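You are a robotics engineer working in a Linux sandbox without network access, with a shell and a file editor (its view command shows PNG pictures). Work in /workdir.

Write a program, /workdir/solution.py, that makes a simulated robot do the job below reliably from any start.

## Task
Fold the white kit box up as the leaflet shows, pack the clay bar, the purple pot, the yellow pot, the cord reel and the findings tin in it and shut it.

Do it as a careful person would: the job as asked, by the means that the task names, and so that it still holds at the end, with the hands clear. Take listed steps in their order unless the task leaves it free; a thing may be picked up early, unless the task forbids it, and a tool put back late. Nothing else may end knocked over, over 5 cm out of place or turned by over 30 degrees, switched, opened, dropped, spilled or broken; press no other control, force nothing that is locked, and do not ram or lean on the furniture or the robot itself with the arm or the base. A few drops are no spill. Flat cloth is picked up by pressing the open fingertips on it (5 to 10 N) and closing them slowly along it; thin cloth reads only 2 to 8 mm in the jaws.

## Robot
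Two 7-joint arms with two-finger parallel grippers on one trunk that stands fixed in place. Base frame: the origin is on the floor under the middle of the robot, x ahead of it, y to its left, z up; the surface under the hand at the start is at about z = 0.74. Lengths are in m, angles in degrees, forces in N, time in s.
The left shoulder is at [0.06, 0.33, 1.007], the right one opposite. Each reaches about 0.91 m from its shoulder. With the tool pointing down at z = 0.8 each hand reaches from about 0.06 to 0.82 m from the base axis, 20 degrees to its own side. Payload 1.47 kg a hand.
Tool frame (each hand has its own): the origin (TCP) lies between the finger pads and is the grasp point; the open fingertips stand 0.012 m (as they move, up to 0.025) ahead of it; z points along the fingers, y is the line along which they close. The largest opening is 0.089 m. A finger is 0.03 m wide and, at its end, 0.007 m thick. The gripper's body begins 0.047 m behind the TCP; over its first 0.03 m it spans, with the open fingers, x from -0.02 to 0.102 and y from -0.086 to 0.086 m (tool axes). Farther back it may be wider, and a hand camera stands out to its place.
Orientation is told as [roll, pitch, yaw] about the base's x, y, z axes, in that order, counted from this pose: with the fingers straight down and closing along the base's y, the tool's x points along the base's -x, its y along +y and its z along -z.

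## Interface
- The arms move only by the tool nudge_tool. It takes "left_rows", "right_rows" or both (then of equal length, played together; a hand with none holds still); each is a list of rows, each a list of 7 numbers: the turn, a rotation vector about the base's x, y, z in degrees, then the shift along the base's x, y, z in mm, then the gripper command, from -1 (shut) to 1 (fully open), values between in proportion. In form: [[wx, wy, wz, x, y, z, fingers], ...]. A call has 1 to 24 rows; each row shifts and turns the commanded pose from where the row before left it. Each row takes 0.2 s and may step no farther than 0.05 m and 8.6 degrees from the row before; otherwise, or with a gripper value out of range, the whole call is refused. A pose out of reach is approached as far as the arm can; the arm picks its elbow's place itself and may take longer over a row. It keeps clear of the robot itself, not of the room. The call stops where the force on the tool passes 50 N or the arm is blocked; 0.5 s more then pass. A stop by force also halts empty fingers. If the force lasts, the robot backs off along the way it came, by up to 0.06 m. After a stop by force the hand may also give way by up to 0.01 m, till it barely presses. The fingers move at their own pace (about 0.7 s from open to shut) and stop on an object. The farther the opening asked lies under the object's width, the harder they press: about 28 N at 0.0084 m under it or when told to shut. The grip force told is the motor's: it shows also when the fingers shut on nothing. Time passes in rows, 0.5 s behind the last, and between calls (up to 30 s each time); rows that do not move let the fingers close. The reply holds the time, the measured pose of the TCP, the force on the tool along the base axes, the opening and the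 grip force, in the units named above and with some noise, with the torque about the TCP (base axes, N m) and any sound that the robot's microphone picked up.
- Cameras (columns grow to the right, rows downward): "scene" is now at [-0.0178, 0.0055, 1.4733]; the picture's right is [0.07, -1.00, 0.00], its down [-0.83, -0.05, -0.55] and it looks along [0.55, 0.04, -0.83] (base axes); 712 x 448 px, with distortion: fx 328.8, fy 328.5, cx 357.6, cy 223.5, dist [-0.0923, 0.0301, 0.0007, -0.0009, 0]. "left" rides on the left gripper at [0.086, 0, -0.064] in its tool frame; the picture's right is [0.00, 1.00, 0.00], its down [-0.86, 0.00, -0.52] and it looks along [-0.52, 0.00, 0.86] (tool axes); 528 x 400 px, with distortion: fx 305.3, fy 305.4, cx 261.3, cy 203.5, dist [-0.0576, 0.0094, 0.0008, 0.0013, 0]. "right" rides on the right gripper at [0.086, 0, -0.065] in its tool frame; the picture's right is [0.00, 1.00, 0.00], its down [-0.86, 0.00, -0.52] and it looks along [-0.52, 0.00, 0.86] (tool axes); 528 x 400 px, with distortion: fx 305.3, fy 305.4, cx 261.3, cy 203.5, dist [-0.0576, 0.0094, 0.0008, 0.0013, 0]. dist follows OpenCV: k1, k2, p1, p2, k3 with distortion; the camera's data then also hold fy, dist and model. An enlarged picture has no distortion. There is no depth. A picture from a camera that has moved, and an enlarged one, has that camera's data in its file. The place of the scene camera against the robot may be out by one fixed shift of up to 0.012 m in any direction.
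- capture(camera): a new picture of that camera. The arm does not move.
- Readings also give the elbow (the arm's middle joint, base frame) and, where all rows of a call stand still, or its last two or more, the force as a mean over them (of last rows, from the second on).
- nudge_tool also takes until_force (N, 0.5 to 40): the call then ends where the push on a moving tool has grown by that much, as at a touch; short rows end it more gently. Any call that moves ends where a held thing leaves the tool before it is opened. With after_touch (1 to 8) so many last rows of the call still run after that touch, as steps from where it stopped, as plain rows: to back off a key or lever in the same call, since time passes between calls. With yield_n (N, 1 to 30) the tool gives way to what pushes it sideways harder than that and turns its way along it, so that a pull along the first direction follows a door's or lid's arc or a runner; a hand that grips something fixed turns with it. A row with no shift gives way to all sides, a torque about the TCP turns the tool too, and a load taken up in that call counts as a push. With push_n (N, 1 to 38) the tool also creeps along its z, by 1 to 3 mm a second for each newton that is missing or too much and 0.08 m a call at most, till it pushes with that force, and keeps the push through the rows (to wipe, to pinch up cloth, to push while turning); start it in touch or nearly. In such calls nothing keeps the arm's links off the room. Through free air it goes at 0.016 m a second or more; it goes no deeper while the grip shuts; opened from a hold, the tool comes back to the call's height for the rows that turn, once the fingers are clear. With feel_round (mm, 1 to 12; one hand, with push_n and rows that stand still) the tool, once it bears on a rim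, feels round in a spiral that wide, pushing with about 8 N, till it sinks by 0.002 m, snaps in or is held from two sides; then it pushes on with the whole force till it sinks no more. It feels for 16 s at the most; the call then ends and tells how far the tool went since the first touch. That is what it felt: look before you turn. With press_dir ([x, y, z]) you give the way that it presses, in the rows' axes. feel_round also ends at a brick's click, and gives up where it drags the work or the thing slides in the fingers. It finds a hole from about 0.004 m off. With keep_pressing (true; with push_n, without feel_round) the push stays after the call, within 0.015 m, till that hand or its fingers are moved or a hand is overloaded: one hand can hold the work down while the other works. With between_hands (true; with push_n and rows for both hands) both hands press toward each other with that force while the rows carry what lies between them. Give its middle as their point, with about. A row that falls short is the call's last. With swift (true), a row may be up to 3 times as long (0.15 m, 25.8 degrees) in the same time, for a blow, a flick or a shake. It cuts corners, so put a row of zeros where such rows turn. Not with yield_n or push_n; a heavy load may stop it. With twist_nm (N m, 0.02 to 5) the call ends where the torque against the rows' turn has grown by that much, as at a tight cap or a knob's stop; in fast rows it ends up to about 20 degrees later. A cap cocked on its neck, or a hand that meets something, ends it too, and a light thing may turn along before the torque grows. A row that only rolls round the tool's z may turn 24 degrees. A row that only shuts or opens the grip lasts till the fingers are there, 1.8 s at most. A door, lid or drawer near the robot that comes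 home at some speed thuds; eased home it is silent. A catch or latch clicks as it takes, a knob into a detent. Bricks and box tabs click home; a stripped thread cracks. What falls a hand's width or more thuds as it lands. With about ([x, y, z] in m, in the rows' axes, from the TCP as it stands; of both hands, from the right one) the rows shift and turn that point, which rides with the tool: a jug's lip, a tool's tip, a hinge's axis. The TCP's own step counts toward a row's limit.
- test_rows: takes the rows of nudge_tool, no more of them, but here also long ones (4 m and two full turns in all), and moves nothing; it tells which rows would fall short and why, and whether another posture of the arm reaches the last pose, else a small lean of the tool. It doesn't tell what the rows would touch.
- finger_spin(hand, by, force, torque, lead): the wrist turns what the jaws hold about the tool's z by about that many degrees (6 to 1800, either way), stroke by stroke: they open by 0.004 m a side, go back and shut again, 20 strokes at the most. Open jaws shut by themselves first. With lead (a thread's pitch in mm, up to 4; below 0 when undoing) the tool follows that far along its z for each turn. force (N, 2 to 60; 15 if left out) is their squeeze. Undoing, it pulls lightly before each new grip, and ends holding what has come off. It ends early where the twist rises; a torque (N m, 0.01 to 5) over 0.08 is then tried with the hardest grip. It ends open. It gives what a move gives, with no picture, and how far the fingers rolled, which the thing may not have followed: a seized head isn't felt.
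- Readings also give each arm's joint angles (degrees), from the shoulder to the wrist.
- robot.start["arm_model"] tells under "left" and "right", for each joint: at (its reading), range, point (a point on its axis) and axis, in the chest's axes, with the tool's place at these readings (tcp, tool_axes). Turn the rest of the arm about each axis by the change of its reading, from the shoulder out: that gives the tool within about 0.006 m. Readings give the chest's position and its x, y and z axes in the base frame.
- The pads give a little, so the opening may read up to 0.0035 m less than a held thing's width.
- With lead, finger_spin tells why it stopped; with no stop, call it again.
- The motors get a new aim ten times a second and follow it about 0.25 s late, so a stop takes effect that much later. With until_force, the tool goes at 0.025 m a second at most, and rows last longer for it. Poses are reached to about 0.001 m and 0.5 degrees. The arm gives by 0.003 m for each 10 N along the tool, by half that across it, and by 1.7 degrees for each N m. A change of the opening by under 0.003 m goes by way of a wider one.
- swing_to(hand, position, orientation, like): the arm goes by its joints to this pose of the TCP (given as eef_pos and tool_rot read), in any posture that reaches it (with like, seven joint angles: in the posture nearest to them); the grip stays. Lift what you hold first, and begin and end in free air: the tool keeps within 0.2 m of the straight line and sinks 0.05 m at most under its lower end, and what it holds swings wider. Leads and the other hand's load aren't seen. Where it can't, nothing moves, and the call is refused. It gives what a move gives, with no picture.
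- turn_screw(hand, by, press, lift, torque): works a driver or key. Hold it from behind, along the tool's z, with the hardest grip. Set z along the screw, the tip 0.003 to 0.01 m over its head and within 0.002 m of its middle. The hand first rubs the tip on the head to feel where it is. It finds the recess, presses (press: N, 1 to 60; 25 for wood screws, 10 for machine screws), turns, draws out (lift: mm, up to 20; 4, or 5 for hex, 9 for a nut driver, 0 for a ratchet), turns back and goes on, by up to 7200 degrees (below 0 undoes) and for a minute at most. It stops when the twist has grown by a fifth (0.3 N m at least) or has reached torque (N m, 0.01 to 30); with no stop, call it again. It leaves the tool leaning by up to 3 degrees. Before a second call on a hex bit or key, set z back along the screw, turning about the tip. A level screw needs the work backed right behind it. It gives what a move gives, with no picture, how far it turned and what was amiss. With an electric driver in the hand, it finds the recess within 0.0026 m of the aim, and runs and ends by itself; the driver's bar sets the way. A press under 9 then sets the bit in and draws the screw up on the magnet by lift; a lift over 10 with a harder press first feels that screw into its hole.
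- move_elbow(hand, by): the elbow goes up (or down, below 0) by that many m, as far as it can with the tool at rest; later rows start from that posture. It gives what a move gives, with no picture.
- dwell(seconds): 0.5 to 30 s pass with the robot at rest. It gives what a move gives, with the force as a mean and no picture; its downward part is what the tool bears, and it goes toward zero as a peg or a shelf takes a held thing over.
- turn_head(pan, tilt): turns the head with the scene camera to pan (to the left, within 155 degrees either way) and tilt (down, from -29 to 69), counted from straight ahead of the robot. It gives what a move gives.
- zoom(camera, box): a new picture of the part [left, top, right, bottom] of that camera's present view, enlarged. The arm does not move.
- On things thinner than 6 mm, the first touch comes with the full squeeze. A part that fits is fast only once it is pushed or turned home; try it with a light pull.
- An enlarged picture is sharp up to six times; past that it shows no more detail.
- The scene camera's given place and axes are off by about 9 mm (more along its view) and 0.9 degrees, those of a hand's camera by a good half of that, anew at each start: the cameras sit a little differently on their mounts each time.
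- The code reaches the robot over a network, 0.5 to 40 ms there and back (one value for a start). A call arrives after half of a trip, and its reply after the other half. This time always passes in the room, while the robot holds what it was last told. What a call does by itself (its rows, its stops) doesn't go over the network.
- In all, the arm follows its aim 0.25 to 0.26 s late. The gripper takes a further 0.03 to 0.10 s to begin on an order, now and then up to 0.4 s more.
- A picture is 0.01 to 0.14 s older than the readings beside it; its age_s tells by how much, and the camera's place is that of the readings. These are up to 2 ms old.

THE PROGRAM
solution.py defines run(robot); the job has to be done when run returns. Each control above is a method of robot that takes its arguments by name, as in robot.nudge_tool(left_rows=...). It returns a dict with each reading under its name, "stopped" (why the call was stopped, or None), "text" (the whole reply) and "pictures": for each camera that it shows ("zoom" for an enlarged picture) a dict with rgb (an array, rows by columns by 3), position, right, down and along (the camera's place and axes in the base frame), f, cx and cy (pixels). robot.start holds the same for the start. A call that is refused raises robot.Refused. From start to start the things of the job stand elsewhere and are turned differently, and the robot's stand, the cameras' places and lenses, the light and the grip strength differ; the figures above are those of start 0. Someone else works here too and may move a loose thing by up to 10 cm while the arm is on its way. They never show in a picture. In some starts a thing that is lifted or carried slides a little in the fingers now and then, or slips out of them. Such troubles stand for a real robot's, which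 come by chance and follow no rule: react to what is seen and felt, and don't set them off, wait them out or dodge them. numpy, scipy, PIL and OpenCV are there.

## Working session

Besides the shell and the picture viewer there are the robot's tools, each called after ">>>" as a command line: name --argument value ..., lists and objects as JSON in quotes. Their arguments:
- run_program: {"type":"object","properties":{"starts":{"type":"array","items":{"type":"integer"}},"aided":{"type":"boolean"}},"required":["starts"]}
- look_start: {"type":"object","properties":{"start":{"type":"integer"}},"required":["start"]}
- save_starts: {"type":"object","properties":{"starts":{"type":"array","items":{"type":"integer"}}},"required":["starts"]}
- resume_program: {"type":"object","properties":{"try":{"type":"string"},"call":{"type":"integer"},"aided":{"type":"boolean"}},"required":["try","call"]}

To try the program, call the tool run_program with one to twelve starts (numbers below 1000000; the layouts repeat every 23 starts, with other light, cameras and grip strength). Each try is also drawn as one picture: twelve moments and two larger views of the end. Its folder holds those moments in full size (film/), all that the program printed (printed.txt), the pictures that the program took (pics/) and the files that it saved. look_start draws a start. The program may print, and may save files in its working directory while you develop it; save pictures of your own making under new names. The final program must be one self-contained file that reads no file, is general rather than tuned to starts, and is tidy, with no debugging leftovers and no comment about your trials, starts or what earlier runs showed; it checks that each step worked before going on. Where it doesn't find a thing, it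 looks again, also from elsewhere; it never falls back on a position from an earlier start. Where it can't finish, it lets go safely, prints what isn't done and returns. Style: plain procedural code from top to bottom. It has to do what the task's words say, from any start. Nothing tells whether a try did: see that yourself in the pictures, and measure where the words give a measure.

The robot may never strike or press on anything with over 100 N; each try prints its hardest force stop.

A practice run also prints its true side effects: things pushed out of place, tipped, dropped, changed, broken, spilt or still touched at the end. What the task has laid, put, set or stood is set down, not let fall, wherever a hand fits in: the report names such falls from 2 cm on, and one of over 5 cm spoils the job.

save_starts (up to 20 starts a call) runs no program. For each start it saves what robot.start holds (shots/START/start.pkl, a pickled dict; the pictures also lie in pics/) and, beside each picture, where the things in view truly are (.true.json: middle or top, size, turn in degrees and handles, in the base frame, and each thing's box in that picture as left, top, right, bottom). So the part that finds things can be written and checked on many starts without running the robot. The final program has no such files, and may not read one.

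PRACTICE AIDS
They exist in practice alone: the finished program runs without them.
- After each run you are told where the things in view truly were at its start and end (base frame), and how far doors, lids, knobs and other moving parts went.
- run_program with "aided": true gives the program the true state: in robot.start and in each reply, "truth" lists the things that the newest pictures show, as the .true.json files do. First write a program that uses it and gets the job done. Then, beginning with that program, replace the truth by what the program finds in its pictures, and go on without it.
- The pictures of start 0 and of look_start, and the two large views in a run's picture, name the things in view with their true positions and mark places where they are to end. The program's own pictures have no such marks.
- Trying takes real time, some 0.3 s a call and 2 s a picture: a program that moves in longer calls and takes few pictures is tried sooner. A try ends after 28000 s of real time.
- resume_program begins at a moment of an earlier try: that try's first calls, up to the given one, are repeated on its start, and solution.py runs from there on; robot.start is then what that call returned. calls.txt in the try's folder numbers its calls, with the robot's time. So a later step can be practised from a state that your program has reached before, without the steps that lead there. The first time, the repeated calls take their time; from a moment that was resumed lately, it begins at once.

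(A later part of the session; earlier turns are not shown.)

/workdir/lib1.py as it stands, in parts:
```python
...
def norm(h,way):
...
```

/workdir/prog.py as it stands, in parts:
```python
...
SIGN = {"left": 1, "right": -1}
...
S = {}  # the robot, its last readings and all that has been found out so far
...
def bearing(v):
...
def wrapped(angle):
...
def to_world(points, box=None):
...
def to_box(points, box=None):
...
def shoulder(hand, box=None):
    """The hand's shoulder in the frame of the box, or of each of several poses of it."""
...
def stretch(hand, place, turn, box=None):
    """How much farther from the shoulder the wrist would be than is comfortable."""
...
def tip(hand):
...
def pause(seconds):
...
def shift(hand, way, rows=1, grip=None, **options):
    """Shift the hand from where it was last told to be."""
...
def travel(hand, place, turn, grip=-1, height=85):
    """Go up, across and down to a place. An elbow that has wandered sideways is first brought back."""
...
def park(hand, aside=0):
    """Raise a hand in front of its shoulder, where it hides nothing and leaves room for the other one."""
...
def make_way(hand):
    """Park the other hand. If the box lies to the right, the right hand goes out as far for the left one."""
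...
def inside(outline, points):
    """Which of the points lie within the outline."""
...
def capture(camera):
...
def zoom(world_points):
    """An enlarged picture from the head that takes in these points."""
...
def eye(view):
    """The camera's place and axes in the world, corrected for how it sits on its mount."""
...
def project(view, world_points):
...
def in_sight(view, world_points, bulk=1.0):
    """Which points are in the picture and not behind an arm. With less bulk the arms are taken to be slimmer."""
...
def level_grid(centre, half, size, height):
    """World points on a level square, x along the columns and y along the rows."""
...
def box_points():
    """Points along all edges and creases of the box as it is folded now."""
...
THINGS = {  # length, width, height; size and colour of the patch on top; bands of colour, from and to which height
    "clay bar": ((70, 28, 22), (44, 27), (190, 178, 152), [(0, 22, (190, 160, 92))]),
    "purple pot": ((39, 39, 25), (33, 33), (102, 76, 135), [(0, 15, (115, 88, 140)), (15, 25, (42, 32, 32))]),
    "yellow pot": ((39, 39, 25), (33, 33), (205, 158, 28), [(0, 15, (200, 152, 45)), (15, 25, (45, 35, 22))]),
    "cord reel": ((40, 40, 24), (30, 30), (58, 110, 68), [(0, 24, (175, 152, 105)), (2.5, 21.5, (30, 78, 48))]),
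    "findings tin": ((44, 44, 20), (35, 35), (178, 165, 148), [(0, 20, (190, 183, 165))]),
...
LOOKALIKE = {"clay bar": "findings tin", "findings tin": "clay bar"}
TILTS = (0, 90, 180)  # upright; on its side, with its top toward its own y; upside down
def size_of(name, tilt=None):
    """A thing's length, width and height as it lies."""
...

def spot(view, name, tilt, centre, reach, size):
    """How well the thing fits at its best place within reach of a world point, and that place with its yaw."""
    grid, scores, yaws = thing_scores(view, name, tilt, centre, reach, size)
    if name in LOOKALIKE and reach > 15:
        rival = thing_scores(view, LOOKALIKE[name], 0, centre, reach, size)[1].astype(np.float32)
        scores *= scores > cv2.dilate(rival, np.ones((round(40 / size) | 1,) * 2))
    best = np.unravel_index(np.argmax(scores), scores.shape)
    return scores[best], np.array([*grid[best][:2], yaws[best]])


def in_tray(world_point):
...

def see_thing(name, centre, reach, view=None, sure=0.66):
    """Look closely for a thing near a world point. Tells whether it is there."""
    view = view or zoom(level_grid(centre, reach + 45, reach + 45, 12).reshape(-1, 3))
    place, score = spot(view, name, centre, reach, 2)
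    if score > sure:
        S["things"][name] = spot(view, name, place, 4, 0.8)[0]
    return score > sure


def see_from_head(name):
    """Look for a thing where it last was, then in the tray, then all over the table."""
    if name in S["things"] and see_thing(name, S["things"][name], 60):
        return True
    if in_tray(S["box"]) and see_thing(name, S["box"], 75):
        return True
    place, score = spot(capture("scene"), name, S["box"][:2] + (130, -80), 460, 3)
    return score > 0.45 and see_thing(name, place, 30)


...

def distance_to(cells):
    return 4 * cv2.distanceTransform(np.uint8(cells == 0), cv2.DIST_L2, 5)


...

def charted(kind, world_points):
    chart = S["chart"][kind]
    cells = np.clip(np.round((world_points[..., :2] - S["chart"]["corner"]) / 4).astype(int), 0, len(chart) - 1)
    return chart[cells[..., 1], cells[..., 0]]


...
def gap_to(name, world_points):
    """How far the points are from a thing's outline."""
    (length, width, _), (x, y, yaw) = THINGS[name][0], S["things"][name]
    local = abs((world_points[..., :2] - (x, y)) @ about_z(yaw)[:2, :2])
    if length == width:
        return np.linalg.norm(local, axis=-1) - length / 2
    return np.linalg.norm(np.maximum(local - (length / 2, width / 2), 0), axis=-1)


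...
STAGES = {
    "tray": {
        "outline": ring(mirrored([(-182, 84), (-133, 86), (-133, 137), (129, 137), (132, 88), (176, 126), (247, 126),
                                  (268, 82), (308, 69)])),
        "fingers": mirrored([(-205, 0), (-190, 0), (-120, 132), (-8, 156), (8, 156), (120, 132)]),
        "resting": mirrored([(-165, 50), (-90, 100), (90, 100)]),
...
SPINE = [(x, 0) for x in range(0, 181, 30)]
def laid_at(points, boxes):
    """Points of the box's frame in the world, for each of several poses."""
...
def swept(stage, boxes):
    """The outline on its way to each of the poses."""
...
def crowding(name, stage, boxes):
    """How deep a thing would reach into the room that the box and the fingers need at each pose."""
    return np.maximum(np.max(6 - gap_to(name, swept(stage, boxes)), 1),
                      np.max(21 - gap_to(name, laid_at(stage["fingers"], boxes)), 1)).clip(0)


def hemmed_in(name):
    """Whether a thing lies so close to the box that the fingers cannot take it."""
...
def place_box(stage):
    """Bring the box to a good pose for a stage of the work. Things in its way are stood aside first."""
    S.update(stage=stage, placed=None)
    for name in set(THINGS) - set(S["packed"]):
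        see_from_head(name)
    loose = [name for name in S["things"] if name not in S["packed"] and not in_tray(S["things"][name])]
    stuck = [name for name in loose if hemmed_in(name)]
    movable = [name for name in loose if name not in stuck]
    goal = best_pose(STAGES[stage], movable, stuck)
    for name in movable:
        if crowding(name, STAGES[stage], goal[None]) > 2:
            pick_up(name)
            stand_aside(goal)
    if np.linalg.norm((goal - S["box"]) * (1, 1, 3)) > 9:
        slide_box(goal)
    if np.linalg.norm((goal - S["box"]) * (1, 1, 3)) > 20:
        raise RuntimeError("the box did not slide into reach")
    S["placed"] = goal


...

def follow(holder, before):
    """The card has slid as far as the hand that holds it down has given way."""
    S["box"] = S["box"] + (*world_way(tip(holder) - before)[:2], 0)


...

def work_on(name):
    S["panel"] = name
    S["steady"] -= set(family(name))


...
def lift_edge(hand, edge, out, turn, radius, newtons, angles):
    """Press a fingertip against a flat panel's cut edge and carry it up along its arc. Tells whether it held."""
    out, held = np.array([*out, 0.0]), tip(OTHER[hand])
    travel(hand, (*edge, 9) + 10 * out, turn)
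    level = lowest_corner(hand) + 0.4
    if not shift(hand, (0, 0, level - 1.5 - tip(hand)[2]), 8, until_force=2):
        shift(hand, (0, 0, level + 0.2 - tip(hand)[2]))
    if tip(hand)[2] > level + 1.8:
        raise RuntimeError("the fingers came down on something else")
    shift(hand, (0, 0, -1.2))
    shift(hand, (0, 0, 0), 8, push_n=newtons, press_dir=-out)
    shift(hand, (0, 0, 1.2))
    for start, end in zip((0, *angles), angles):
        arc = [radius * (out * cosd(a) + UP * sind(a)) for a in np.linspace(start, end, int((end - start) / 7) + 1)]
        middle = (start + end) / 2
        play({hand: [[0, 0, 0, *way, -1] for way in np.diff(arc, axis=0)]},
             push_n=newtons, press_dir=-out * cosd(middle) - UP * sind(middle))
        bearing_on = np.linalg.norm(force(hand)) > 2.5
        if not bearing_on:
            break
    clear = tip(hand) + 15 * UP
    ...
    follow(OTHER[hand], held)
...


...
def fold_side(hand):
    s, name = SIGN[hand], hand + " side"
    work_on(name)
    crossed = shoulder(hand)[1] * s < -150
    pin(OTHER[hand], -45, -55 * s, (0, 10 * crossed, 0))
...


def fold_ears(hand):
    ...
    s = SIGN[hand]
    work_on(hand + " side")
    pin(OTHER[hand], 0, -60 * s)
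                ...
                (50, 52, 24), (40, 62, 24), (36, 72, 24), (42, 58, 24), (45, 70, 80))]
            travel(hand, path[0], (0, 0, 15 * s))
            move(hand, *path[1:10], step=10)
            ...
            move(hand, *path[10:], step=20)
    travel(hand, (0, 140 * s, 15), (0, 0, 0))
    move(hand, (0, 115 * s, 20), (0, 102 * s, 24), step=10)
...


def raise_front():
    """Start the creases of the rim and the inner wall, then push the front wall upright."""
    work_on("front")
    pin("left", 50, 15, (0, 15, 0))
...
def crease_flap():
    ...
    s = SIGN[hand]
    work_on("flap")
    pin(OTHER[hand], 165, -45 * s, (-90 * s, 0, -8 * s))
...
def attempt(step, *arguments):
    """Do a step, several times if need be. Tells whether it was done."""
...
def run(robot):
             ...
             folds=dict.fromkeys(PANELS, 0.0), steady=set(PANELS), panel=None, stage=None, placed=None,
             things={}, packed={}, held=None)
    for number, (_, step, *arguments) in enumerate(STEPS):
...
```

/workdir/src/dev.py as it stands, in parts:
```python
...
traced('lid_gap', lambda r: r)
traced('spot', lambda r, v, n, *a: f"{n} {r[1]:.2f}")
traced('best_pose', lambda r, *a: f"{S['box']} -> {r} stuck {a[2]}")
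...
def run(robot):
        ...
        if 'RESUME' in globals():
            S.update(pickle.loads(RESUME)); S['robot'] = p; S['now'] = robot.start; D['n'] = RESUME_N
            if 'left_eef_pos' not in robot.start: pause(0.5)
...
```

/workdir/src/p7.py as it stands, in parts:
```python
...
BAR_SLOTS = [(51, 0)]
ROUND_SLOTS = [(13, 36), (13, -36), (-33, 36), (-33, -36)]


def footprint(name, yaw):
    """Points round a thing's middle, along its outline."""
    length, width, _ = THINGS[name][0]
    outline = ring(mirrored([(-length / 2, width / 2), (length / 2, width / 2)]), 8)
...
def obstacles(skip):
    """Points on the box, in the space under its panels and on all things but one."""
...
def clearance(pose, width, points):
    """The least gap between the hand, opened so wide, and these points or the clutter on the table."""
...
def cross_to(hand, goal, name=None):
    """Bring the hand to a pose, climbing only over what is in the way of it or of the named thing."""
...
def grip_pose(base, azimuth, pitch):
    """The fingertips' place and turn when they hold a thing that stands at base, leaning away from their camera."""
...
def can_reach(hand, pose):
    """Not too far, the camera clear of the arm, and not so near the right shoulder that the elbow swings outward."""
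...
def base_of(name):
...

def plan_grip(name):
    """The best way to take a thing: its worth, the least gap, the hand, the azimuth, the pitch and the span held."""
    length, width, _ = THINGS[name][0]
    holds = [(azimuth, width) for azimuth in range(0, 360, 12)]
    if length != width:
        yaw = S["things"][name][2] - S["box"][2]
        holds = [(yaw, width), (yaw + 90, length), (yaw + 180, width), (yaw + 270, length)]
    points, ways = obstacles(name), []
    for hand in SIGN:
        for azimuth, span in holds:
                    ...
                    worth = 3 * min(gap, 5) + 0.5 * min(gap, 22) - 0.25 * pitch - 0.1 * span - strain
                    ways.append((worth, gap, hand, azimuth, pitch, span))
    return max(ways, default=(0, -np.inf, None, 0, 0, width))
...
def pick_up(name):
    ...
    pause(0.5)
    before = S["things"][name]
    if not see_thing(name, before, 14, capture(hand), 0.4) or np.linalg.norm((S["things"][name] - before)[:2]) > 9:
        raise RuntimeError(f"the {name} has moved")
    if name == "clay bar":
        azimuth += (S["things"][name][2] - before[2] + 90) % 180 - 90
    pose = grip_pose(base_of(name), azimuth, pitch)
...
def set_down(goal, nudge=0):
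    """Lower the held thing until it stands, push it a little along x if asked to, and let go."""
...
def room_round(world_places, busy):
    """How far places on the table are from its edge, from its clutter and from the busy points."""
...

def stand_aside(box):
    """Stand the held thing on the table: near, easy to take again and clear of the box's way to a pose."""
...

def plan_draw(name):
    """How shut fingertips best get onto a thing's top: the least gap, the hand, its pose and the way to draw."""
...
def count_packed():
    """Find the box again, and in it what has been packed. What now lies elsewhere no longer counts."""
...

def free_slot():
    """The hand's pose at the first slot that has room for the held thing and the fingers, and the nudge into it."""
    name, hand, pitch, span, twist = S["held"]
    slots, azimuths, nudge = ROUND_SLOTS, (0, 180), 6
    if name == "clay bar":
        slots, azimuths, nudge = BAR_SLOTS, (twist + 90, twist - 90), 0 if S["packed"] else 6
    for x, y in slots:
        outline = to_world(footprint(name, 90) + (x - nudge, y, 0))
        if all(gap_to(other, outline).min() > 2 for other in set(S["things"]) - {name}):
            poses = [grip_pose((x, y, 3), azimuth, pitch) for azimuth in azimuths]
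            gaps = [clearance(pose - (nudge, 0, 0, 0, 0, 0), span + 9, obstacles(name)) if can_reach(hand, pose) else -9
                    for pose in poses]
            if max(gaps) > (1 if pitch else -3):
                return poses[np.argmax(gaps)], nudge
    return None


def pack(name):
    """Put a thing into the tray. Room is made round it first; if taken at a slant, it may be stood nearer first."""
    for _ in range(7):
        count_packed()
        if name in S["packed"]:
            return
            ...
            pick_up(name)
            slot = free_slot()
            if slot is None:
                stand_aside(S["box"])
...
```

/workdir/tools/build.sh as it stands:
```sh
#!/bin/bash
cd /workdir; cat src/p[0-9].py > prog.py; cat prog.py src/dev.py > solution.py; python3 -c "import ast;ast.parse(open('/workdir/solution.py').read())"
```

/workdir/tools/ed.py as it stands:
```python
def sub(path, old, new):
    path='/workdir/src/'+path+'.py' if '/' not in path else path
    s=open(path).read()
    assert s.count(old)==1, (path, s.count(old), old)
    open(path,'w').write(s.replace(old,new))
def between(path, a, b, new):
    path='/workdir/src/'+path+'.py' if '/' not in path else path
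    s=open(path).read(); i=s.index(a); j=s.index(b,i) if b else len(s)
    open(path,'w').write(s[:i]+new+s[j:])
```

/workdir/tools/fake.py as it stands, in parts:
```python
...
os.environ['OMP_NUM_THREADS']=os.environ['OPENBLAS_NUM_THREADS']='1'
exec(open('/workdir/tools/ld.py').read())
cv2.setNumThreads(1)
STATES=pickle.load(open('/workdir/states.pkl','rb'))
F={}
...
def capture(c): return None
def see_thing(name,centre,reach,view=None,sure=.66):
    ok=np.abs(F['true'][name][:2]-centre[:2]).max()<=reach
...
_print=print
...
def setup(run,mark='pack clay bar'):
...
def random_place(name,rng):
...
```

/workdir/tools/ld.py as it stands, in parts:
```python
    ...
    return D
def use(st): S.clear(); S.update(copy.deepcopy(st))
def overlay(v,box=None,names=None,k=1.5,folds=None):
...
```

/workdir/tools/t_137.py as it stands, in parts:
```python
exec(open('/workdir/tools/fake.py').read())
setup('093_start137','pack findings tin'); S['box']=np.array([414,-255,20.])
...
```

View /workdir/tmp.png

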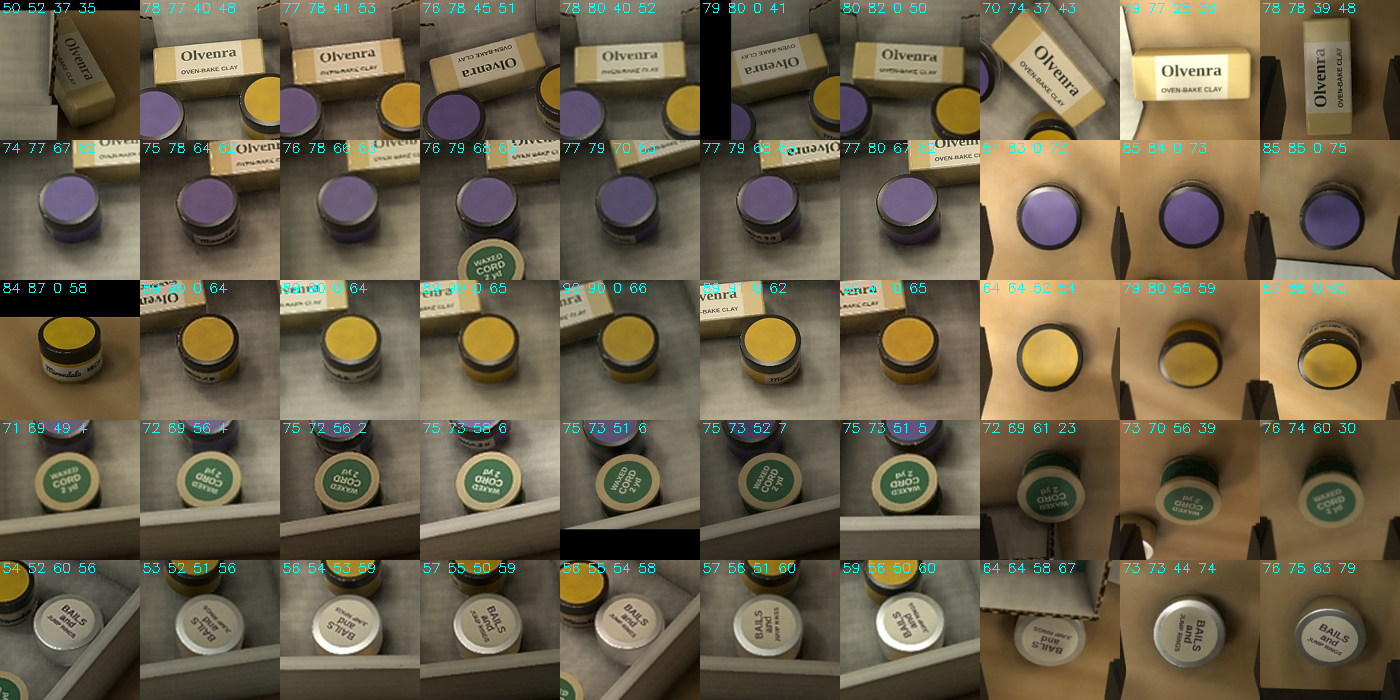

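```bash
cd /workdir; python3 - <<'E'
exec(open('tools/ed.py').read())
between('p3','def see_thing','def distance_to','''def see_thing(name, centre, reach, view=None, sure=0.66, tilt=None):
    """Look closely for a thing near a world point, and then at how it lies. Tells whether it is there."""
    view = view or zoom(level_grid(centre, reach + 45, reach + 45, 12).reshape(-1, 3))
    tilt = S["tilt"][name] if tilt is None else tilt
    score, place = spot(view, name, tilt, centre, reach, 2)
    if score <= sure:
        return False
    if tilt or score < 0.8:
        fits = {other: spot(view, name, other, place, 14, 2) for other in TILTS}
        tilt = max(TILTS, key=lambda other: fits[other][0] + 0.08 * (other == S["tilt"][name]))
        place = fits[tilt][1]
    S["tilt"][name], S["things"][name] = tilt, spot(view, name, tilt, place, 4, 0.8)[1]
    return True


def see_from_head(name, tilt=None):
    """Look for a thing where it last was, then in the tray, then all over the table."""
    tilt = S["tilt"][name] if tilt is None else tilt
    if name in S["things"] and see_thing(name, S["things"][name], 60, tilt=tilt):
        return True
    if in_tray(S["box"]) and see_thing(name, S["box"], 75, tilt=tilt):
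        return True
    score, place = spot(capture("scene"), name, tilt, S["box"][:2] + (130, -80), 460, 3)
    return score > 0.45 and see_thing(name, place, 30, tilt=tilt)


def see_from_hand(name, tilt, x, y, azimuth):
    """Look for a thing from over a place, or as near as the arm gets, with the hand's camera toward an azimuth."""
    place = np.array([x, y, 0.0])
    if charted("ledge", to_world(place)) < -120:
        return False
    hand = min(SIGN, key=lambda hand: stretch(hand, place, (0, 0, 0)))
    while stretch(hand, place, (0, 0, 0)) > 125:
        place[:2] += 0.01 * (shoulder(hand) - place)[:2]
    make_way(hand)
    S["grip"][hand] = 1
    cross_to(hand, (*place[:2], 160, azimuth, 0, 0))
    pause(0.5)
    view = capture(hand)
    park(hand)
    origin, axes = eye(view)
    score, place = spot(view, name, tilt, origin + axes[:, 2] * (S["table"] - origin[2]) / axes[2, 2], 190, 3)
    if score <= 0.45 or not see_thing(name, place, 20, view, tilt=tilt):
        return False
    if charted("open", place) < 0:
        chart_bare(place)
    return True


def find_thing(name):
    """Look with the head, then with the hands: where it last was, round the lid, in the tray. It may have toppled."""
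    lookouts = [(170, -190, -90), (350, 0, 0), (170, 190, 90), (0, 0, 0), (400, -220, 0), (400, 160, 0), (-60, -190, 0)]
    if name in S["things"]:
        lookouts.insert(0, (*base_of(name)[:2] + (40, 0), 0))
    for tilt in sorted(TILTS, key=lambda tilt: tilt != S["tilt"][name]):
        if see_from_head(name, tilt) or any(see_from_hand(name, tilt, *lookout) for lookout in lookouts):
            return
    raise RuntimeError(f"the {name} was not found")


''')
sub('p3','''def charted(kind''','''def chart_bare(world_point):
    """A thing stands at this place, which is hidden from the head: so the table round it is bare."""
    chart = S["chart"]
    away = np.linalg.norm(4 * np.indices(chart["rise"].shape).T + chart["corner"] - world_point[:2], axis=-1)
    chart.update(rise=np.minimum(chart["rise"], 1.5 * (away - 45)), room=np.maximum(chart["room"], 80 - away))


def charted(kind''')
sub('p3','(length, width, _), (x, y, yaw) = THINGS[name][0], S["things"][name]','(length, width, _), (x, y, yaw) = size_of(name), S["things"][name]')
sub('p3','''        scores *= scores > cv2.dilate(rival, np.ones((round(40 / size) | 1,) * 2))
''','''        scores *= scores > cv2.dilate(rival, np.ones((round(40 / size) | 1,) * 2))
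    if tilt and reach > 15:
        scores *= vacant(name, view, grid)
''')
sub('p3','if name in LOOKALIKE and reach > 15:','if name in LOOKALIKE and reach > 15 and not tilt:')
sub('p3','''def spot(''','''def vacant(name, view, world_points):
    """Which places are in the tray or on open table and hold no other thing. Elsewhere much looks like a toppled one."""
    outline = cv2.convexHull(np.float32(project(view, to_world(box_points()))))[:, 0].tolist()
    free = ~inside(outline, project(view, world_points))
    free &= (charted("room", world_points) > 8) & (charted("ledge", world_points) > 8)
    free |= in_tray(S["box"]) & np.all(abs(to_box(world_points)[..., :2]) < (50, 68), -1)
    return free & np.all([gap_to(other, world_points) > 8 for other in set(S["things"]) - {name}], 0)


def spot(''')
s=open('src/p7.py').read().replace('THINGS[name][0]','size_of(name)'); open('src/p7.py','w').write(s)
sub('p9','things={}, packed={}','things={}, tilt=dict.fromkeys(THINGS, 0), packed={}')
sub('p7','''ROUND_SLOTS = [(13, 36), (13, -36), (-33, 36), (-33, -36)]
''','''ROUND_SLOTS = [(13, 36), (13, -36), (-33, 36), (-33, -36)]
SPARE_SLOTS = [(x, y) for x in range(45, -40, -12) for y in range(-60, 61, 12)]
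''')
sub('p7','''def plan_grip(name):''','''def can_right(name, twist, pitch):
    """Whether a round thing on its side is held with its top toward the camera, so that leaning back stands it up."""
    length, _, height = size_of(name)
    return length == height and abs(wrapped(twist - 90)) < 30 and pitch <= 6


def plan_grip(name):''')
sub('p7','''    holds = [(azimuth, width) for azimuth in range(0, 360, 12)]
    if length != width:
        yaw = S["things"][name][2] - S["box"][2]
''','''    yaw = S["things"][name][2] - S["box"][2]
    holds = [(azimuth, width) for azimuth in range(0, 360, 12)]
    if length != width:
''')
sub('p7','''                    ways.append((worth, gap,''','''                    worth += 25 * (gap > 3 and can_right(name, azimuth - yaw, pitch))
                    ways.append((worth, gap,''')
sub('p7','''    before = S["things"][name]
    if not see''','''    before, size = S["things"][name], size_of(name)
    if not see''')
sub('p7','''    if name == "clay bar":
        azimuth += ''','''    if size != size_of(name):
        raise RuntimeError(f"the {name} does not lie as it seemed to")
    if size[0] != size[1]:
        azimuth += ''')
between('p7','def stand_aside','def plan_draw','''def places_aside(box):
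    """Places on the table for the held thing, best first: near, roomy and clear of the box's way to a pose."""
    name, hand, stage = *S["held"][:2], STAGES[S["stage"]]
    grid = level_grid(S["box"][:2] + (100, 0), 400, 20, 0).reshape(-1, 3)
    busy = np.r_[to_world(obstacles(name))[::3, :2], swept(stage, box[None])[0],
                 laid_at(stage["fingers"], box[None])[0]]
    gap = room_round(grid, busy) - size_of(name)[0] / 2
    for pose in (S["box"], box):
        gap[inside(stage["outline"].tolist(), to_box(grid, pose))] = -100
    places, gap = to_box(grid[gap > 0]), gap[gap > 0]
    strain = np.array([min(stretch(h, place, (0, 0, 0)) for h in SIGN) for place in places]).clip(0)
    return places[np.argsort(0.05 * np.linalg.norm(places - tip(hand), axis=1) + 0.5 * strain - gap.clip(max=35))[:60]]


def pose_aside(box, pitch):
    """The hand's pose at a place aside, if possible one from which the thing can be taken again without leaning."""
    name, hand, _, span, twist = S["held"]
    points, poses = obstacles(name), []
    for place in places_aside(box):
        for swing in (0, 30, -30, 60, -60):
            pose = grip_pose(place, bearing(place - shoulder(hand)) + swing, pitch)
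            if can_reach(hand, pose) and clearance(pose, span + 9, points) > 8:
                S["things"][name] = np.r_[to_world(place)[:2], pose[3] + S["box"][2] - twist]
                _, gap, _, _, next_pitch, _ = plan_grip(name)
                if gap > 5 and not next_pitch:
                    return pose
                poses.append(pose)
                break
    return poses[0] if poses else None


def stand_aside(box):
    """Stand the held thing on the table, clear of the box's way to a pose, and upright again if the grip allows."""
    name, _, pitch, _, twist = S["held"]
    upright = pose_aside(box, pitch + 50) if can_right(name, twist, pitch) else None
    pose = pose_aside(box, pitch) if upright is None else upright
    if pose is None:
        raise RuntimeError(f"there is no room to stand the {name}")
    set_down(pose)
    if pose is upright:
        S["tilt"][name] = 0
    see_from_head(name)


''')
between('p7','def free_slot','def pack','''def free_slot():
    """The hand's pose at the first slot that has room for the held thing and the fingers, and the nudge into it."""
    name, hand, pitch, span, twist = S["held"]
    choices = [(ROUND_SLOTS, (0, 180), 6), (ROUND_SLOTS if pitch else SPARE_SLOTS, range(0, 360, 15), 0)]
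    if name == "clay bar":
        choices = [(BAR_SLOTS, (twist + 90, twist - 90), 0 if S["packed"] else 6)]
    points, others = obstacles(name), set(S["things"]) - {name}

    def gap(x, y, azimuth):
        outline, pose = to_world(footprint(name, azimuth - twist) + (x, y, 0)), grip_pose((x, y, 3), azimuth, pitch)
        fits = all(gap_to(other, outline).min() > 2 for other in others) and can_reach(hand, pose)
        return clearance(pose, span + 9, points) if fits else -9

    for slots, azimuths, nudge in choices:
        for x, y in slots:
            gaps = [gap(x - nudge, y, azimuth) for azimuth in azimuths]
            if max(gaps) > (1 if pitch else -3):
                return grip_pose((x, y, 3), azimuths[np.argmax(gaps)], pitch), nudge
    return None


''')
sub('p7','''    for _ in range(7):
        count_packed()''','''    for tries in range(7):
        count_packed()''')
sub('p7','''            slot = free_slot()
''','''            slot = None if tries < 3 and can_right(name, S["held"][4], S["held"][2]) else free_slot()
''')
sub('p7','Room is made round it first; if taken at a slant, it may be stood nearer first."""','If need be, room is made round it and it is stood upright or nearer first."""')
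# folding guards
sub('p4','''    return np.maximum(np.max(6 - gap_to(name, swept(stage, boxes)), 1),
                      np.max(21 - gap_to(name, laid_at(stage["fingers"], boxes)), 1)).clip(0)
''','''    needs = ((6, swept(stage, boxes)), (21, laid_at(stage["fingers"], boxes)), (70, laid_at(SPINE, boxes)))
    return np.max([np.max(room - gap_to(name, points), 1) for room, points in needs], 0).clip(0)


def loose_things():
    return [name for name in S["things"] if name not in S["packed"] and not in_tray(S["things"][name])]


def in_the_way():
    """While the box is being folded: the things that have been moved to where the card or the fingers are to go."""
    if S["stage"] is None or S["folds"]["back"] > 20 or not loose_things():
        return []
    places = {name: np.array([*S["things"][name][:2], S["table"] + 20]) for name in loose_things()}
    view = zoom(np.concatenate([level_grid(place, 45, 45, 12).reshape(-1, 3) for place in places.values()]))
    moved = [name for name, place in places.items()
             if in_sight(view, place[None])[0] and not see_thing(name, place, 10, view, 0.5) and see_from_head(name)]
    return [name for name in moved if crowding(name, STAGES[S["stage"]], S["box"][None]) > 2]
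''')
sub('p4','''    loose = [name for name in S["things"] if name not in S["packed"] and not in_tray(S["things"][name])]
    stuck = [name for name in loose if hemmed_in(name)]
    movable = [name for name in loose if name not in stuck]
''','''    stuck = [name for name in loose_things() if hemmed_in(name)]
    movable = [name for name in loose_things() if name not in stuck]
''')
E
grep -n '"placed"\|placed=' src/p*.py
```

```text
src/p4.py:121:    S.update(stage=stage, placed=None)
src/p4.py:135:    S["placed"] = goal
src/p9.py:39:    if S["stage"] and S["placed"] is not None and np.linalg.norm((S["box"] - S["placed"]) * (1, 1, 3)) > 45:
src/p9.py:79:             folds=dict.fromkeys(PANELS, 0.0), steady=set(PANELS), panel=None, stage=None, placed=None,
```

```bash
cd /workdir; python3 - <<'E'
exec(open('tools/ed.py').read())
sub('p4','''    """While the box is being folded: the things that have been moved to where the card or the fingers are to go."""
    if S["stage"] is None or S["folds"]["back"] > 20 or not loose_things():
''','''    """The things that have been moved to where the card or the fingers are to go."""
    if not loose_things():
''')
open('src/p4.py','a').write('''

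def clear_the_way():
    """Before a fold: place the box anew if a thing has been put in the way."""
    if S["stage"] and (S["placed"] is None or in_the_way()):
        place_box(S["stage"])
''')
sub('p5','''def follow(holder''','''def come_down(hand, place, turn):
    """Bring the fingertips down beside the card, feeling for anything that has been put there."""
    travel(hand, (*place[:2], 36), turn)
    if shift(hand, (0, 0, place[2] - 36), 6, until_force=6) and tip(hand)[2] > place[2] + 4:
        raise RuntimeError("the fingers came down on something else")


def follow(holder''')
sub('p5','    travel(hand, (*edge, 9) + 10 * out, turn)','    come_down(hand, (*edge, 9) + 10 * out, turn)')
sub('p5','            travel(hand, path[0], (0, 0, 15 * s))','            come_down(hand, path[0], (0, 0, 15 * s))')
sub('p5','    travel(hand, (0, 140 * s, 15), (0, 0, 0))','    come_down(hand, (0, 140 * s, 15), (0, 0, 0))')
sub('p5','''hand + " side"
    work_on(name)''','''hand + " side"
    clear_the_way()
    work_on(name)''')
sub('p5','''    work_on(hand + " side")''','''    clear_the_way()
    work_on(hand + " side")''')
sub('p5','''    work_on("front")''','''    clear_the_way()
    work_on("front")''')
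sub('p6','''    work_on("flap")''','''    clear_the_way()
    work_on("flap")''')
sub('p6','''    work_on(name)''','''    clear_the_way()
    work_on(name)''')
sub('dev','''f"{n} {r[1]:.2f}")''','''f"{n} t{a[0]} r{a[2]} {r[0]:.2f}")''')
sub('dev','''S.update(pickle.loads(RESUME));''','''S['tilt'] = dict.fromkeys(THINGS, 0); S.update(pickle.loads(RESUME));''')
sub('/workdir/tools/ld.py',"S.clear(); S.update(","S.clear(); S['tilt']=dict.fromkeys(THINGS,0); S.update(")
sub('/workdir/tools/fake.py',"sure=.66):","sure=.66,tilt=None):")
sub('/workdir/tools/fake.py',"def see_from_head(name):","def see_from_head(name,tilt=None):")
E
tools/build.sh; awk 'length>120' prog.py; python3 tools/t_137.py; cat > tools/fuzz.py <<'E'
exec(open('/workdir/tools/fake.py').read())
def case(run,seed):
    rng=np.random.default_rng([seed,int(run.split('start')[1])]); setup(run); name=list(THINGS)[seed%5]
    p=random_place(name,rng)
    if p is None: return None
    F['disturb']=(name,p); was=F['true'][name][:2].round()
    ok=all(attempt(pack,n) for n in THINGS)
    return ok,f"{run} seed{seed} {name} {was}->{p[:2].round()} b{to_box(np.r_[p[:2],0])[:2].round()}"
if sys.argv[1]=='one':
    _print(case(sys.argv[2],int(sys.argv[3])),*F['events'],sep='\n')
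else:
    for seed in range(int(sys.argv[1]),int(sys.argv[2])):
        for run in STATES:
            t=time.time()
            try: r=case(run,seed)
            except Exception as e: r=(False,f'{run} seed{seed} CRASH {e!r}')
            if r: _print('ok  ' if r[0] else 'FAIL',r[1],'picks',sum(e.startswith('pick') for e in F['events']),'draws',sum(e.startswith('draw') for e in F['events']),'slides',F['events'].count('slide'),round(time.time()-t),[e[17:] for e in F['events'] if e.startswith('Trouble') and 'has moved' not in e][:2],flush=True)
E
(timeout 560 python3 tools/fuzz.py 0 5 > /tmp/f0.txt 2>&1 &) ; timeout 560 python3 tools/fuzz.py 7 12 > /tmp/f1.txt 2>&1; cat /tmp/f0.txt /tmp/f1.txt | wc -l; cat /tmp/f0.txt /tmp/f1.txt | grep -v 'ok  .*picks [5-9] .*\[\]' | cut -c1-250
```

```text
    """Which places are in the tray or on open table and hold no other thing. Elsewhere much looks like a toppled one."""
pick findings tin left [-76.  -6.  23.]
set findings tin [ 274. -255.] b[-132.   48.]
pick findings tin left [-148.    0.    0.]
set findings tin [ 393. -276.] b[-27. -12.]
6.339638710021973
240
FAIL 081_start27 seed0 CRASH TypeError("'NoneType' object is not subscriptable") picks 0 draws 0 slides 0 1 []
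FAIL 081_start30 seed0 CRASH TypeError("'NoneType' object is not subscriptable") picks 0 draws 0 slides 0 1 []
FAIL 081_start43 seed0 CRASH TypeError("'NoneType' object is not subscriptable") picks 0 draws 0 slides 0 1 []
FAIL 082_start32 seed0 CRASH TypeError("'NoneType' object is not subscriptable") picks 0 draws 0 slides 0 1 []
FAIL 082_start41 seed0 CRASH TypeError("'NoneType' object is not subscriptable") picks 0 draws 0 slides 0 1 []
FAIL 082_start45 seed0 CRASH TypeError("'NoneType' object is not subscriptable") picks 0 draws 0 slides 0 1 []
FAIL 082_start50 seed0 CRASH TypeError("'NoneType' object is not subscriptable") picks 0 draws 0 slides 0 1 []
FAIL 084_start31 seed0 CRASH TypeError("'NoneType' object is not subscriptable") picks 0 draws 0 slides 0 1 []
FAIL 084_start34 seed0 CRASH TypeError("'NoneType' object is not subscriptable") picks 0 draws 0 slides 0 1 []
FAIL 084_start44 seed0 CRASH TypeError("'NoneType' object is not subscriptable") picks 0 draws 0 slides 0 1 []
FAIL 084_start68 seed0 CRASH TypeError("'NoneType' object is not subscriptable") picks 0 draws 0 slides 0 1 []
FAIL 084_start73 seed0 CRASH TypeError("'NoneType' object is not subscriptable") picks 0 draws 0 slides 0 1 []
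FAIL 085_start23 seed0 CRASH TypeError("'NoneType' object is not subscriptable") picks 0 draws 0 slides 0 1 []
FAIL 085_start24 seed0 CRASH TypeError("'NoneType' object is not subscriptable") picks 0 draws 0 slides 0 1 []
FAIL 085_start25 seed0 CRASH TypeError("'NoneType' object is not subscriptable") picks 0 draws 0 slides 0 1 []
FAIL 085_start26 seed0 CRASH TypeError("'NoneType' object is not subscriptable") picks 0 draws 0 slides 0 1 []
FAIL 086_start114 seed0 CRASH TypeError("'NoneType' object is not subscriptable") picks 0 draws 0 slides 0 1 []
FAIL 086_start28 seed0 CRASH TypeError("'NoneType' object is not subscriptable") picks 0 draws 0 slides 0 1 []
FAIL 086_start29 seed0 CRASH TypeError("'NoneType' object is not subscriptable") picks 0 draws 0 slides 0 1 []
FAIL 086_start33 seed0 CRASH TypeError("'NoneType' object is not subscriptable") picks 0 draws 0 slides 0 1 []
FAIL 086_start36 seed0 CRASH TypeError("'NoneType' object is not subscriptable") picks 0 draws 0 slides 0 1 []
FAIL 087_start38 seed0 CRASH TypeError("'NoneType' object is not subscriptable") picks 0 draws 0 slides 0 1 []
FAIL 087_start39 seed0 CRASH TypeError("'NoneType' object is not subscriptable") picks 0 draws 0 slides 0 1 []
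FAIL 087_start42 seed0 CRASH TypeError("'NoneType' object is not subscriptable") picks 0 draws 0 slides 0 1 []
FAIL 087_start53 seed0 CRASH TypeError("'NoneType' object is not subscriptable") picks 0 draws 0 slides 0 1 []
FAIL 093_start137 seed0 CRASH TypeError("'NoneType' object is not subscriptable") picks 0 draws 0 slides 0 0 []
FAIL 093_start54 seed0 CRASH TypeError("'NoneType' object is not subscriptable") picks 0 draws 0 slides 0 0 []
FAIL 093_start66 seed0 CRASH TypeError("'NoneType' object is not subscriptable") picks 0 draws 0 slides 0 0 []
FAIL 082_start32 seed1 CRASH TypeError("'NoneType' object is not subscriptable") picks 1 draws 0 slides 0 1 []
FAIL 082_start45 seed1 CRASH TypeError("'NoneType' object is not subscriptable") picks 4 draws 0 slides 1 12 ['the findings tin does not go into the tray']
FAIL 082_start50 seed1 CRASH TypeError("'NoneType' object is not subscriptable") picks 1 draws 0 slides 0 1 []
FAIL 084_start31 seed1 CRASH TypeError("'NoneType' object is not subscriptable") picks 1 draws 0 slides 0 1 []
FAIL 084_start44 seed1 CRASH TypeError("'NoneType' object is not subscriptable") picks 1 draws 0 slides 0 1 []
FAIL 084_start73 seed1 CRASH TypeError("'NoneType' object is not subscriptable") picks 1 draws 0 slides 0 2 []
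FAIL 085_start24 seed1 CRASH TypeError("'NoneType' object is not subscriptable") picks 1 draws 0 slides 0 1 []
FAIL 085_start25 seed1 CRASH TypeError("'NoneType' object is not subscriptable") picks 1 draws 0 slides 0 2 []
FAIL 085_start26 seed1 CRASH TypeError("'NoneType' object is not subscriptable") picks 1 draws 0 slides 0 2 []
FAIL 086_start29 seed1 CRASH TypeError("'NoneType' object is not subscriptable") picks 1 draws 0 slides 0 1 []
FAIL 086_start33 seed1 CRASH TypeError("'NoneType' object is not subscriptable") picks 1 draws 0 slides 0 2 []
FAIL 086_start36 seed1 CRASH TypeError("'NoneType' object is not subscriptable") picks 1 draws 0 slides 0 2 []
FAIL 087_start38 seed1 CRASH TypeError("'NoneType' object is not subscriptable") picks 1 draws 0 slides 0 1 []
FAIL 087_start39 seed1 CRASH TypeError("'NoneType' object is not subscriptable") picks 1 draws 0 slides 0 1 []
FAIL 087_start42 seed1 CRASH TypeError("'NoneType' object is not subscriptable") picks 1 draws 0 slides 0 2 ['the fingers found nothing under them']
FAIL 093_start54 seed1 CRASH TypeError("'NoneType' object is not subscriptable") picks 1 draws 0 slides 0 1 []
FAIL 081_start27 seed2 CRASH TypeError("'NoneType' object is not subscriptable") picks 3 draws 0 slides 0 5 []
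FAIL 081_start30 seed2 CRASH TypeError("'NoneType' object is not subscriptable") picks 1 draws 0 slides 0 2 []
FAIL 081_start43 seed2 CRASH TypeError("'NoneType' object is not subscriptable") picks 2 draws 0 slides 0 3 ['the fingers found nothing under them']
FAIL 082_start32 seed2 CRASH TypeError("'NoneType' object is not subscriptable") picks 2 draws 0 slides 0 2 []
FAIL 082_start41 seed2 CRASH TypeError("'NoneType' object is not subscriptable") picks 3 draws 0 slides 0 3 ['the yellow pot is out of reach']
FAIL 082_start45 seed2 CRASH TypeError("'NoneType' object is not subscriptable") picks 2 draws 0 slides 0 3 []
FAIL 082_start50 seed2 CRASH TypeError("'NoneType' object is not subscriptable") picks 2 draws 0 slides 0 3 []
FAIL 084_start34 seed2 CRASH TypeError("'NoneType' object is not subscriptable") picks 2 draws 0 slides 0 3 []
FAIL 084_start44 seed2 CRASH TypeError("'NoneType' object is not subscriptable") picks 2 draws 0 slides 0 2 []
FAIL 084_start68 seed2 CRASH TypeError("'NoneType' object is not subscriptable") picks 2 draws 0 slides 0 3 []
FAIL 084_start73 seed2 CRASH TypeError("'NoneType' object is not subscriptable") picks 2 draws 0 slides 0 3 []
FAIL 085_start23 seed2 CRASH TypeError("'NoneType' object is not subscriptable") picks 2 draws 0 slides 0 3 []
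FAIL 086_start114 seed2 CRASH TypeError("'NoneType' object is not subscriptable") picks 2 draws 0 slides 0 3 []
FAIL 086_start36 seed2 CRASH TypeError("'NoneType' object is not subscriptable") picks 2 draws 0 slides 0 2 []
FAIL 087_start38 seed2 CRASH TypeError("'NoneType' object is not subscriptable") picks 2 draws 0 slides 0 3 []
FAIL 087_start53 seed2 CRASH TypeError("'NoneType' object is not subscriptable") picks 1 draws 0 slides 0 2 []
FAIL 093_start137 seed2 CRASH TypeError("'NoneType' object is not subscriptable") picks 2 draws 0 slides 0 3 []
FAIL 093_start66 seed2 CRASH TypeError("'NoneType' object is not subscriptable") picks 2 draws 0 slides 0 3 ['the fingers found nothing under them']
FAIL 081_start43 seed3 CRASH TypeError("'NoneType' object is not subscriptable") picks 3 draws 1 slides 0 6 []
FAIL 082_start32 seed3 CRASH TypeError("'NoneType' object is not subscriptable") picks 3 draws 0 slides 0 4 []
FAIL 082_start41 seed3 CRASH TypeError("'NoneType' object is not subscriptable") picks 3 draws 0 slides 0 3 ['the cord reel is out of reach']
FAIL 082_start45 seed3 CRASH TypeError("'NoneType' object is not subscriptable") picks 4 draws 0 slides 1 10 ['the findings tin does not go into the tray']
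FAIL 084_start31 seed3 CRASH TypeError("'NoneType' object is not subscriptable") picks 3 draws 0 slides 0 4 []
FAIL 085_start23 seed3 CRASH TypeError("'NoneType' object is not subscriptable") picks 3 draws 0 slides 0 5 []
FAIL 093_start54 seed3 CRASH TypeError("'NoneType' object is not subscriptable") picks 3 draws 0 slides 0 4 []
FAIL 093_start66 seed3 CRASH TypeError("'NoneType' object is not subscriptable") picks 3 draws 1 slides 0 6 []
FAIL 081_start27 seed4 CRASH TypeError("'NoneType' object is not subscriptable") picks 5 draws 0 slides 0 9 []
FAIL 081_start30 seed4 CRASH TypeError("'NoneType' object is not subscriptable") picks 5 draws 1 slides 0 9 []
FAIL 081_start43 seed4 CRASH TypeError("'NoneType' object is not subscriptable") picks 4 draws 1 slides 0 7 []
FAIL 082_start45 seed4 CRASH TypeError("'NoneType' object is not subscriptable") picks 4 draws 0 slides 1 11 ['the findings tin does not go into the tray']
FAIL 082_start50 seed4 CRASH TypeError("'NoneType' object is not subscriptable") picks 4 draws 0 slides 0 7 []
FAIL 084_start31 seed4 CRASH TypeError("'NoneType' object is not subscriptable") picks 4 draws 0 slides 0 6 []
FAIL 084_start68 seed4 CRASH TypeError("'NoneType' object is not subscriptable") picks 4 draws 0 slides 0 5 []
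FAIL 084_start73 seed4 CRASH TypeError("'NoneType' object is not subscriptable") picks 4 draws 0 slides 0 7 []
FAIL 081_start27 seed7 CRASH TypeError("'NoneType' object is not subscriptable") picks 3 draws 0 slides 0 7 []
FAIL 081_start30 seed7 CRASH TypeError("'NoneType' object is not subscriptable") picks 1 draws 0 slides 0 2 []
FAIL 081_start43 seed7 CRASH TypeError("'NoneType' object is not subscriptable") picks 2 draws 0 slides 0 3 ['the fingers found nothing under them']
FAIL 082_start32 seed7 CRASH TypeError("'NoneType' object is not subscriptable") picks 2 draws 0 slides 0 3 []
FAIL 082_start45 seed7 CRASH TypeError("'NoneType' object is not subscriptable") picks 2 draws 0 slides 0 4 []
FAIL 082_start50 seed7 CRASH TypeError("'NoneType' object is not subscriptable") picks 2 draws 0 slides 0 3 []
FAIL 084_start34 seed7 CRASH TypeError("'NoneType' object is not subscriptable") picks 2 draws 0 slides 0 3 []
FAIL 084_start44 seed7 CRASH TypeError("'NoneType' object is not subscriptable") picks 2 draws 0 slides 0 2 []
FAIL 084_start68 seed7 CRASH TypeError("'NoneType' object is not subscriptable") picks 2 draws 0 slides 0 3 []
FAIL 084_start73 seed7 CRASH TypeError("'NoneType' object is not subscriptable") picks 2 draws 0 slides 0 3 []
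FAIL 085_start23 seed7 CRASH TypeError("'NoneType' object is not subscriptable") picks 2 draws 0 slides 0 3 []
FAIL 086_start114 seed7 CRASH TypeError("'NoneType' object is not subscriptable") picks 2 draws 0 slides 0 5 []
FAIL 086_start36 seed7 CRASH TypeError("'NoneType' object is not subscriptable") picks 2 draws 0 slides 0 3 []
FAIL 087_start38 seed7 CRASH TypeError("'NoneType' object is not subscriptable") picks 2 draws 0 slides 0 5 []
FAIL 087_start53 seed7 CRASH TypeError("'NoneType' object is not subscriptable") picks 1 draws 0 slides 0 1 []
FAIL 093_start137 seed7 CRASH TypeError("'NoneType' object is not subscriptable") picks 2 draws 0 slides 0 3 []
FAIL 093_start66 seed7 CRASH TypeError("'NoneType' object is not subscriptable") picks 2 draws 0 slides 0 3 ['the fingers found nothing under them']
FAIL 081_start43 seed8 CRASH TypeError("'NoneType' object is not subscriptable") picks 3 draws 1 slides 0 5 []
FAIL 082_start32 seed8 CRASH TypeError("'NoneType' object is not subscriptable") picks 3 draws 0 slides 0 4 []
FAIL 082_start45 seed8 CRASH TypeError("'NoneType' object is not subscriptable") picks 4 draws 0 slides 1 11 ['the findings tin does not go into the tray']
FAIL 084_start31 seed8 CRASH TypeError("'NoneType' object is not subscriptable") picks 3 draws 0 slides 0 4 []
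FAIL 085_start23 seed8 CRASH TypeError("'NoneType' object is not subscriptable") picks 3 draws 0 slides 0 5 []
FAIL 087_start38 seed8 CRASH TypeError("'NoneType' object is not subscriptable") picks 3 draws 0 slides 0 4 ['the cord reel is out of reach']
FAIL 093_start54 seed8 CRASH TypeError("'NoneType' object is not subscriptable") picks 3 draws 0 slides 0 4 []
FAIL 093_start66 seed8 CRASH TypeError("'NoneType' object is not subscriptable") picks 3 draws 1 slides 0 6 []
FAIL 081_start27 seed9 CRASH TypeError("'NoneType' object is not subscriptable") picks 5 draws 0 slides 0 9 []
FAIL 081_start30 seed9 CRASH TypeError("'NoneType' object is not subscriptable") picks 5 draws 1 slides 0 9 []
FAIL 081_start43 seed9 CRASH TypeError("'NoneType' object is not subscriptable") picks 4 draws 1 slides 0 7 []
FAIL 082_start45 seed9 CRASH TypeError("'NoneType' object is not subscriptable") picks 4 draws 0 slides 1 10 ['the findings tin does not go into the tray']
FAIL 082_start50 seed9 CRASH TypeError("'NoneType' object is not subscriptable") picks 4 draws 0 slides 0 7 []
FAIL 084_start31 seed9 CRASH TypeError("'NoneType' object is not subscriptable") picks 4 draws 0 slides 0 6 []
FAIL 084_start68 seed9 CRASH TypeError("'NoneType' object is not subscriptable") picks 4 draws 0 slides 0 5 []
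FAIL 084_start73 seed9 CRASH TypeError("'NoneType' object is not subscriptable") picks 4 draws 0 slides 0 7 []
FAIL 085_start25 seed9 CRASH TypeError("'NoneType' object is not subscriptable") picks 4 draws 0 slides 0 7 []
FAIL 085_start26 seed9 CRASH TypeError("'NoneType' object is not subscriptable") picks 4 draws 0 slides 0 7 []
FAIL 086_start114 seed9 CRASH TypeError("'NoneType' object is not subscriptable") picks 4 draws 0 slides 0 6 []
FAIL 086_start28 seed9 CRASH TypeError("'NoneType' object is not subscriptable") picks 4 draws 0 slides 0 7 []
FAIL 087_start53 seed9 CRASH TypeError("'NoneType' object is not subscriptable") picks 5 draws 1 slides 0 9 []
FAIL 093_start137 seed9 CRASH TypeError("'NoneType' object is not subscriptable") picks 4 draws 0 slides 0 6 []
FAIL 093_start54 seed9 CRASH TypeError("'NoneType' object is not subscriptable") picks 4 draws 0 slides 0 6 []
FAIL 093_start66 seed9 CRASH TypeError("'NoneType' object is not subscriptable") picks 4 draws 1 slides 0 7 []
FAIL 081_start27 seed10 CRASH TypeError("'NoneType' object is not subscriptable") picks 0 draws 0 slides 0 0 []
FAIL 081_start30 seed10 CRASH TypeError("'NoneType' object is not subscriptable") picks 0 draws 0 slides 0 1 []
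FAIL 081_start43 seed10 CRASH TypeError("'NoneType' object is not subscriptable") picks 0 draws 0 slides 0 0 []
FAIL 082_start32 seed10 CRASH TypeError("'NoneType' object is not subscriptable") picks 0 draws 0 slides 0 0 []
FAIL 082_start41 seed10 CRASH TypeError("'NoneType' object is not subscriptable") picks 0 draws 0 slides 0 0 []
FAIL 082_start45 seed10 CRASH TypeError("'NoneType' object is not subscriptable") picks 0 draws 0 slides 0 0 []
FAIL 082_start50 seed10 CRASH TypeError("'NoneType' object is not subscriptable") picks 0 draws 0 slides 0 0 []
FAIL 084_start31 seed10 CRASH TypeError("'NoneType' object is not subscriptable") picks 0 draws 0 slides 0 0 []
FAIL 084_start34 seed10 CRASH TypeError("'NoneType' object is not subscriptable") picks 0 draws 0 slides 0 0 []
FAIL 084_start44 seed10 CRASH TypeError("'NoneType' object is not subscriptable") picks 0 draws 0 slides 0 1 []
FAIL 084_start68 seed10 CRASH TypeError("'NoneType' object is not subscriptable") picks 0 draws 0 slides 0 0 []
FAIL 084_start73 seed10 CRASH TypeError("'NoneType' object is not subscriptable") picks 0 draws 0 slides 0 0 []
FAIL 085_start23 seed10 CRASH TypeError("'NoneType' object is not subscriptable") picks 0 draws 0 slides 0 0 []
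FAIL 085_start24 seed10 CRASH TypeError("'NoneType' object is not subscriptable") picks 0 draws 0 slides 0 0 []
FAIL 085_start25 seed10 CRASH TypeError("'NoneType' object is not subscriptable") picks 0 draws 0 slides 0 0 []
FAIL 085_start26 seed10 CRASH TypeError("'NoneType' object is not subscriptable") picks 0 draws 0 slides 0 1 []
FAIL 086_start114 seed10 CRASH TypeError("'NoneType' object is not subscriptable") picks 0 draws 0 slides 0 0 []
FAIL 086_start28 seed10 CRASH TypeError("'NoneType' object is not subscriptable") picks 0 draws 0 slides 0 0 []
FAIL 086_start29 seed10 CRASH TypeError("'NoneType' object is not subscriptable") picks 0 draws 0 slides 0 0 []
FAIL 086_start33 seed10 CRASH TypeError("'NoneType' object is not subscriptable") picks 0 draws 0 slides 0 1 []
FAIL 086_start36 seed10 CRASH TypeError("'NoneType' object is not subscriptable") picks 0 draws 0 slides 0 1 []
FAIL 087_start38 seed10 CRASH TypeError("'NoneType' object is not subscriptable") picks 0 draws 0 slides 0 0 []
FAIL 087_start39 seed10 CRASH TypeError("'NoneType' object is not subscriptable") picks 0 draws 0 slides 0 0 []
FAIL 087_start42 seed10 CRASH TypeError("'NoneType' object is not subscriptable") picks 0 draws 0 slides 0 0 []
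FAIL 087_start53 seed10 CRASH TypeError("'NoneType' object is not subscriptable") picks 0 draws 0 slides 0 0 []
FAIL 093_start137 seed10 CRASH TypeError("'NoneType' object is not subscriptable") picks 0 draws 0 slides 0 0 []
FAIL 093_start54 seed10 CRASH TypeError("'NoneType' object is not subscriptable") picks 0 draws 0 slides 0 0 []
FAIL 093_start66 seed10 CRASH TypeError("'NoneType' object is not subscriptable") picks 0 draws 0 slides 0 0 []
FAIL 081_start27 seed11 CRASH TypeError("'NoneType' object is not subscriptable") picks 1 draws 0 slides 0 1 ['the purple pot is out of reach']
FAIL 082_start32 seed11 CRASH TypeError("'NoneType' object is not subscriptable") picks 1 draws 0 slides 0 1 []
```

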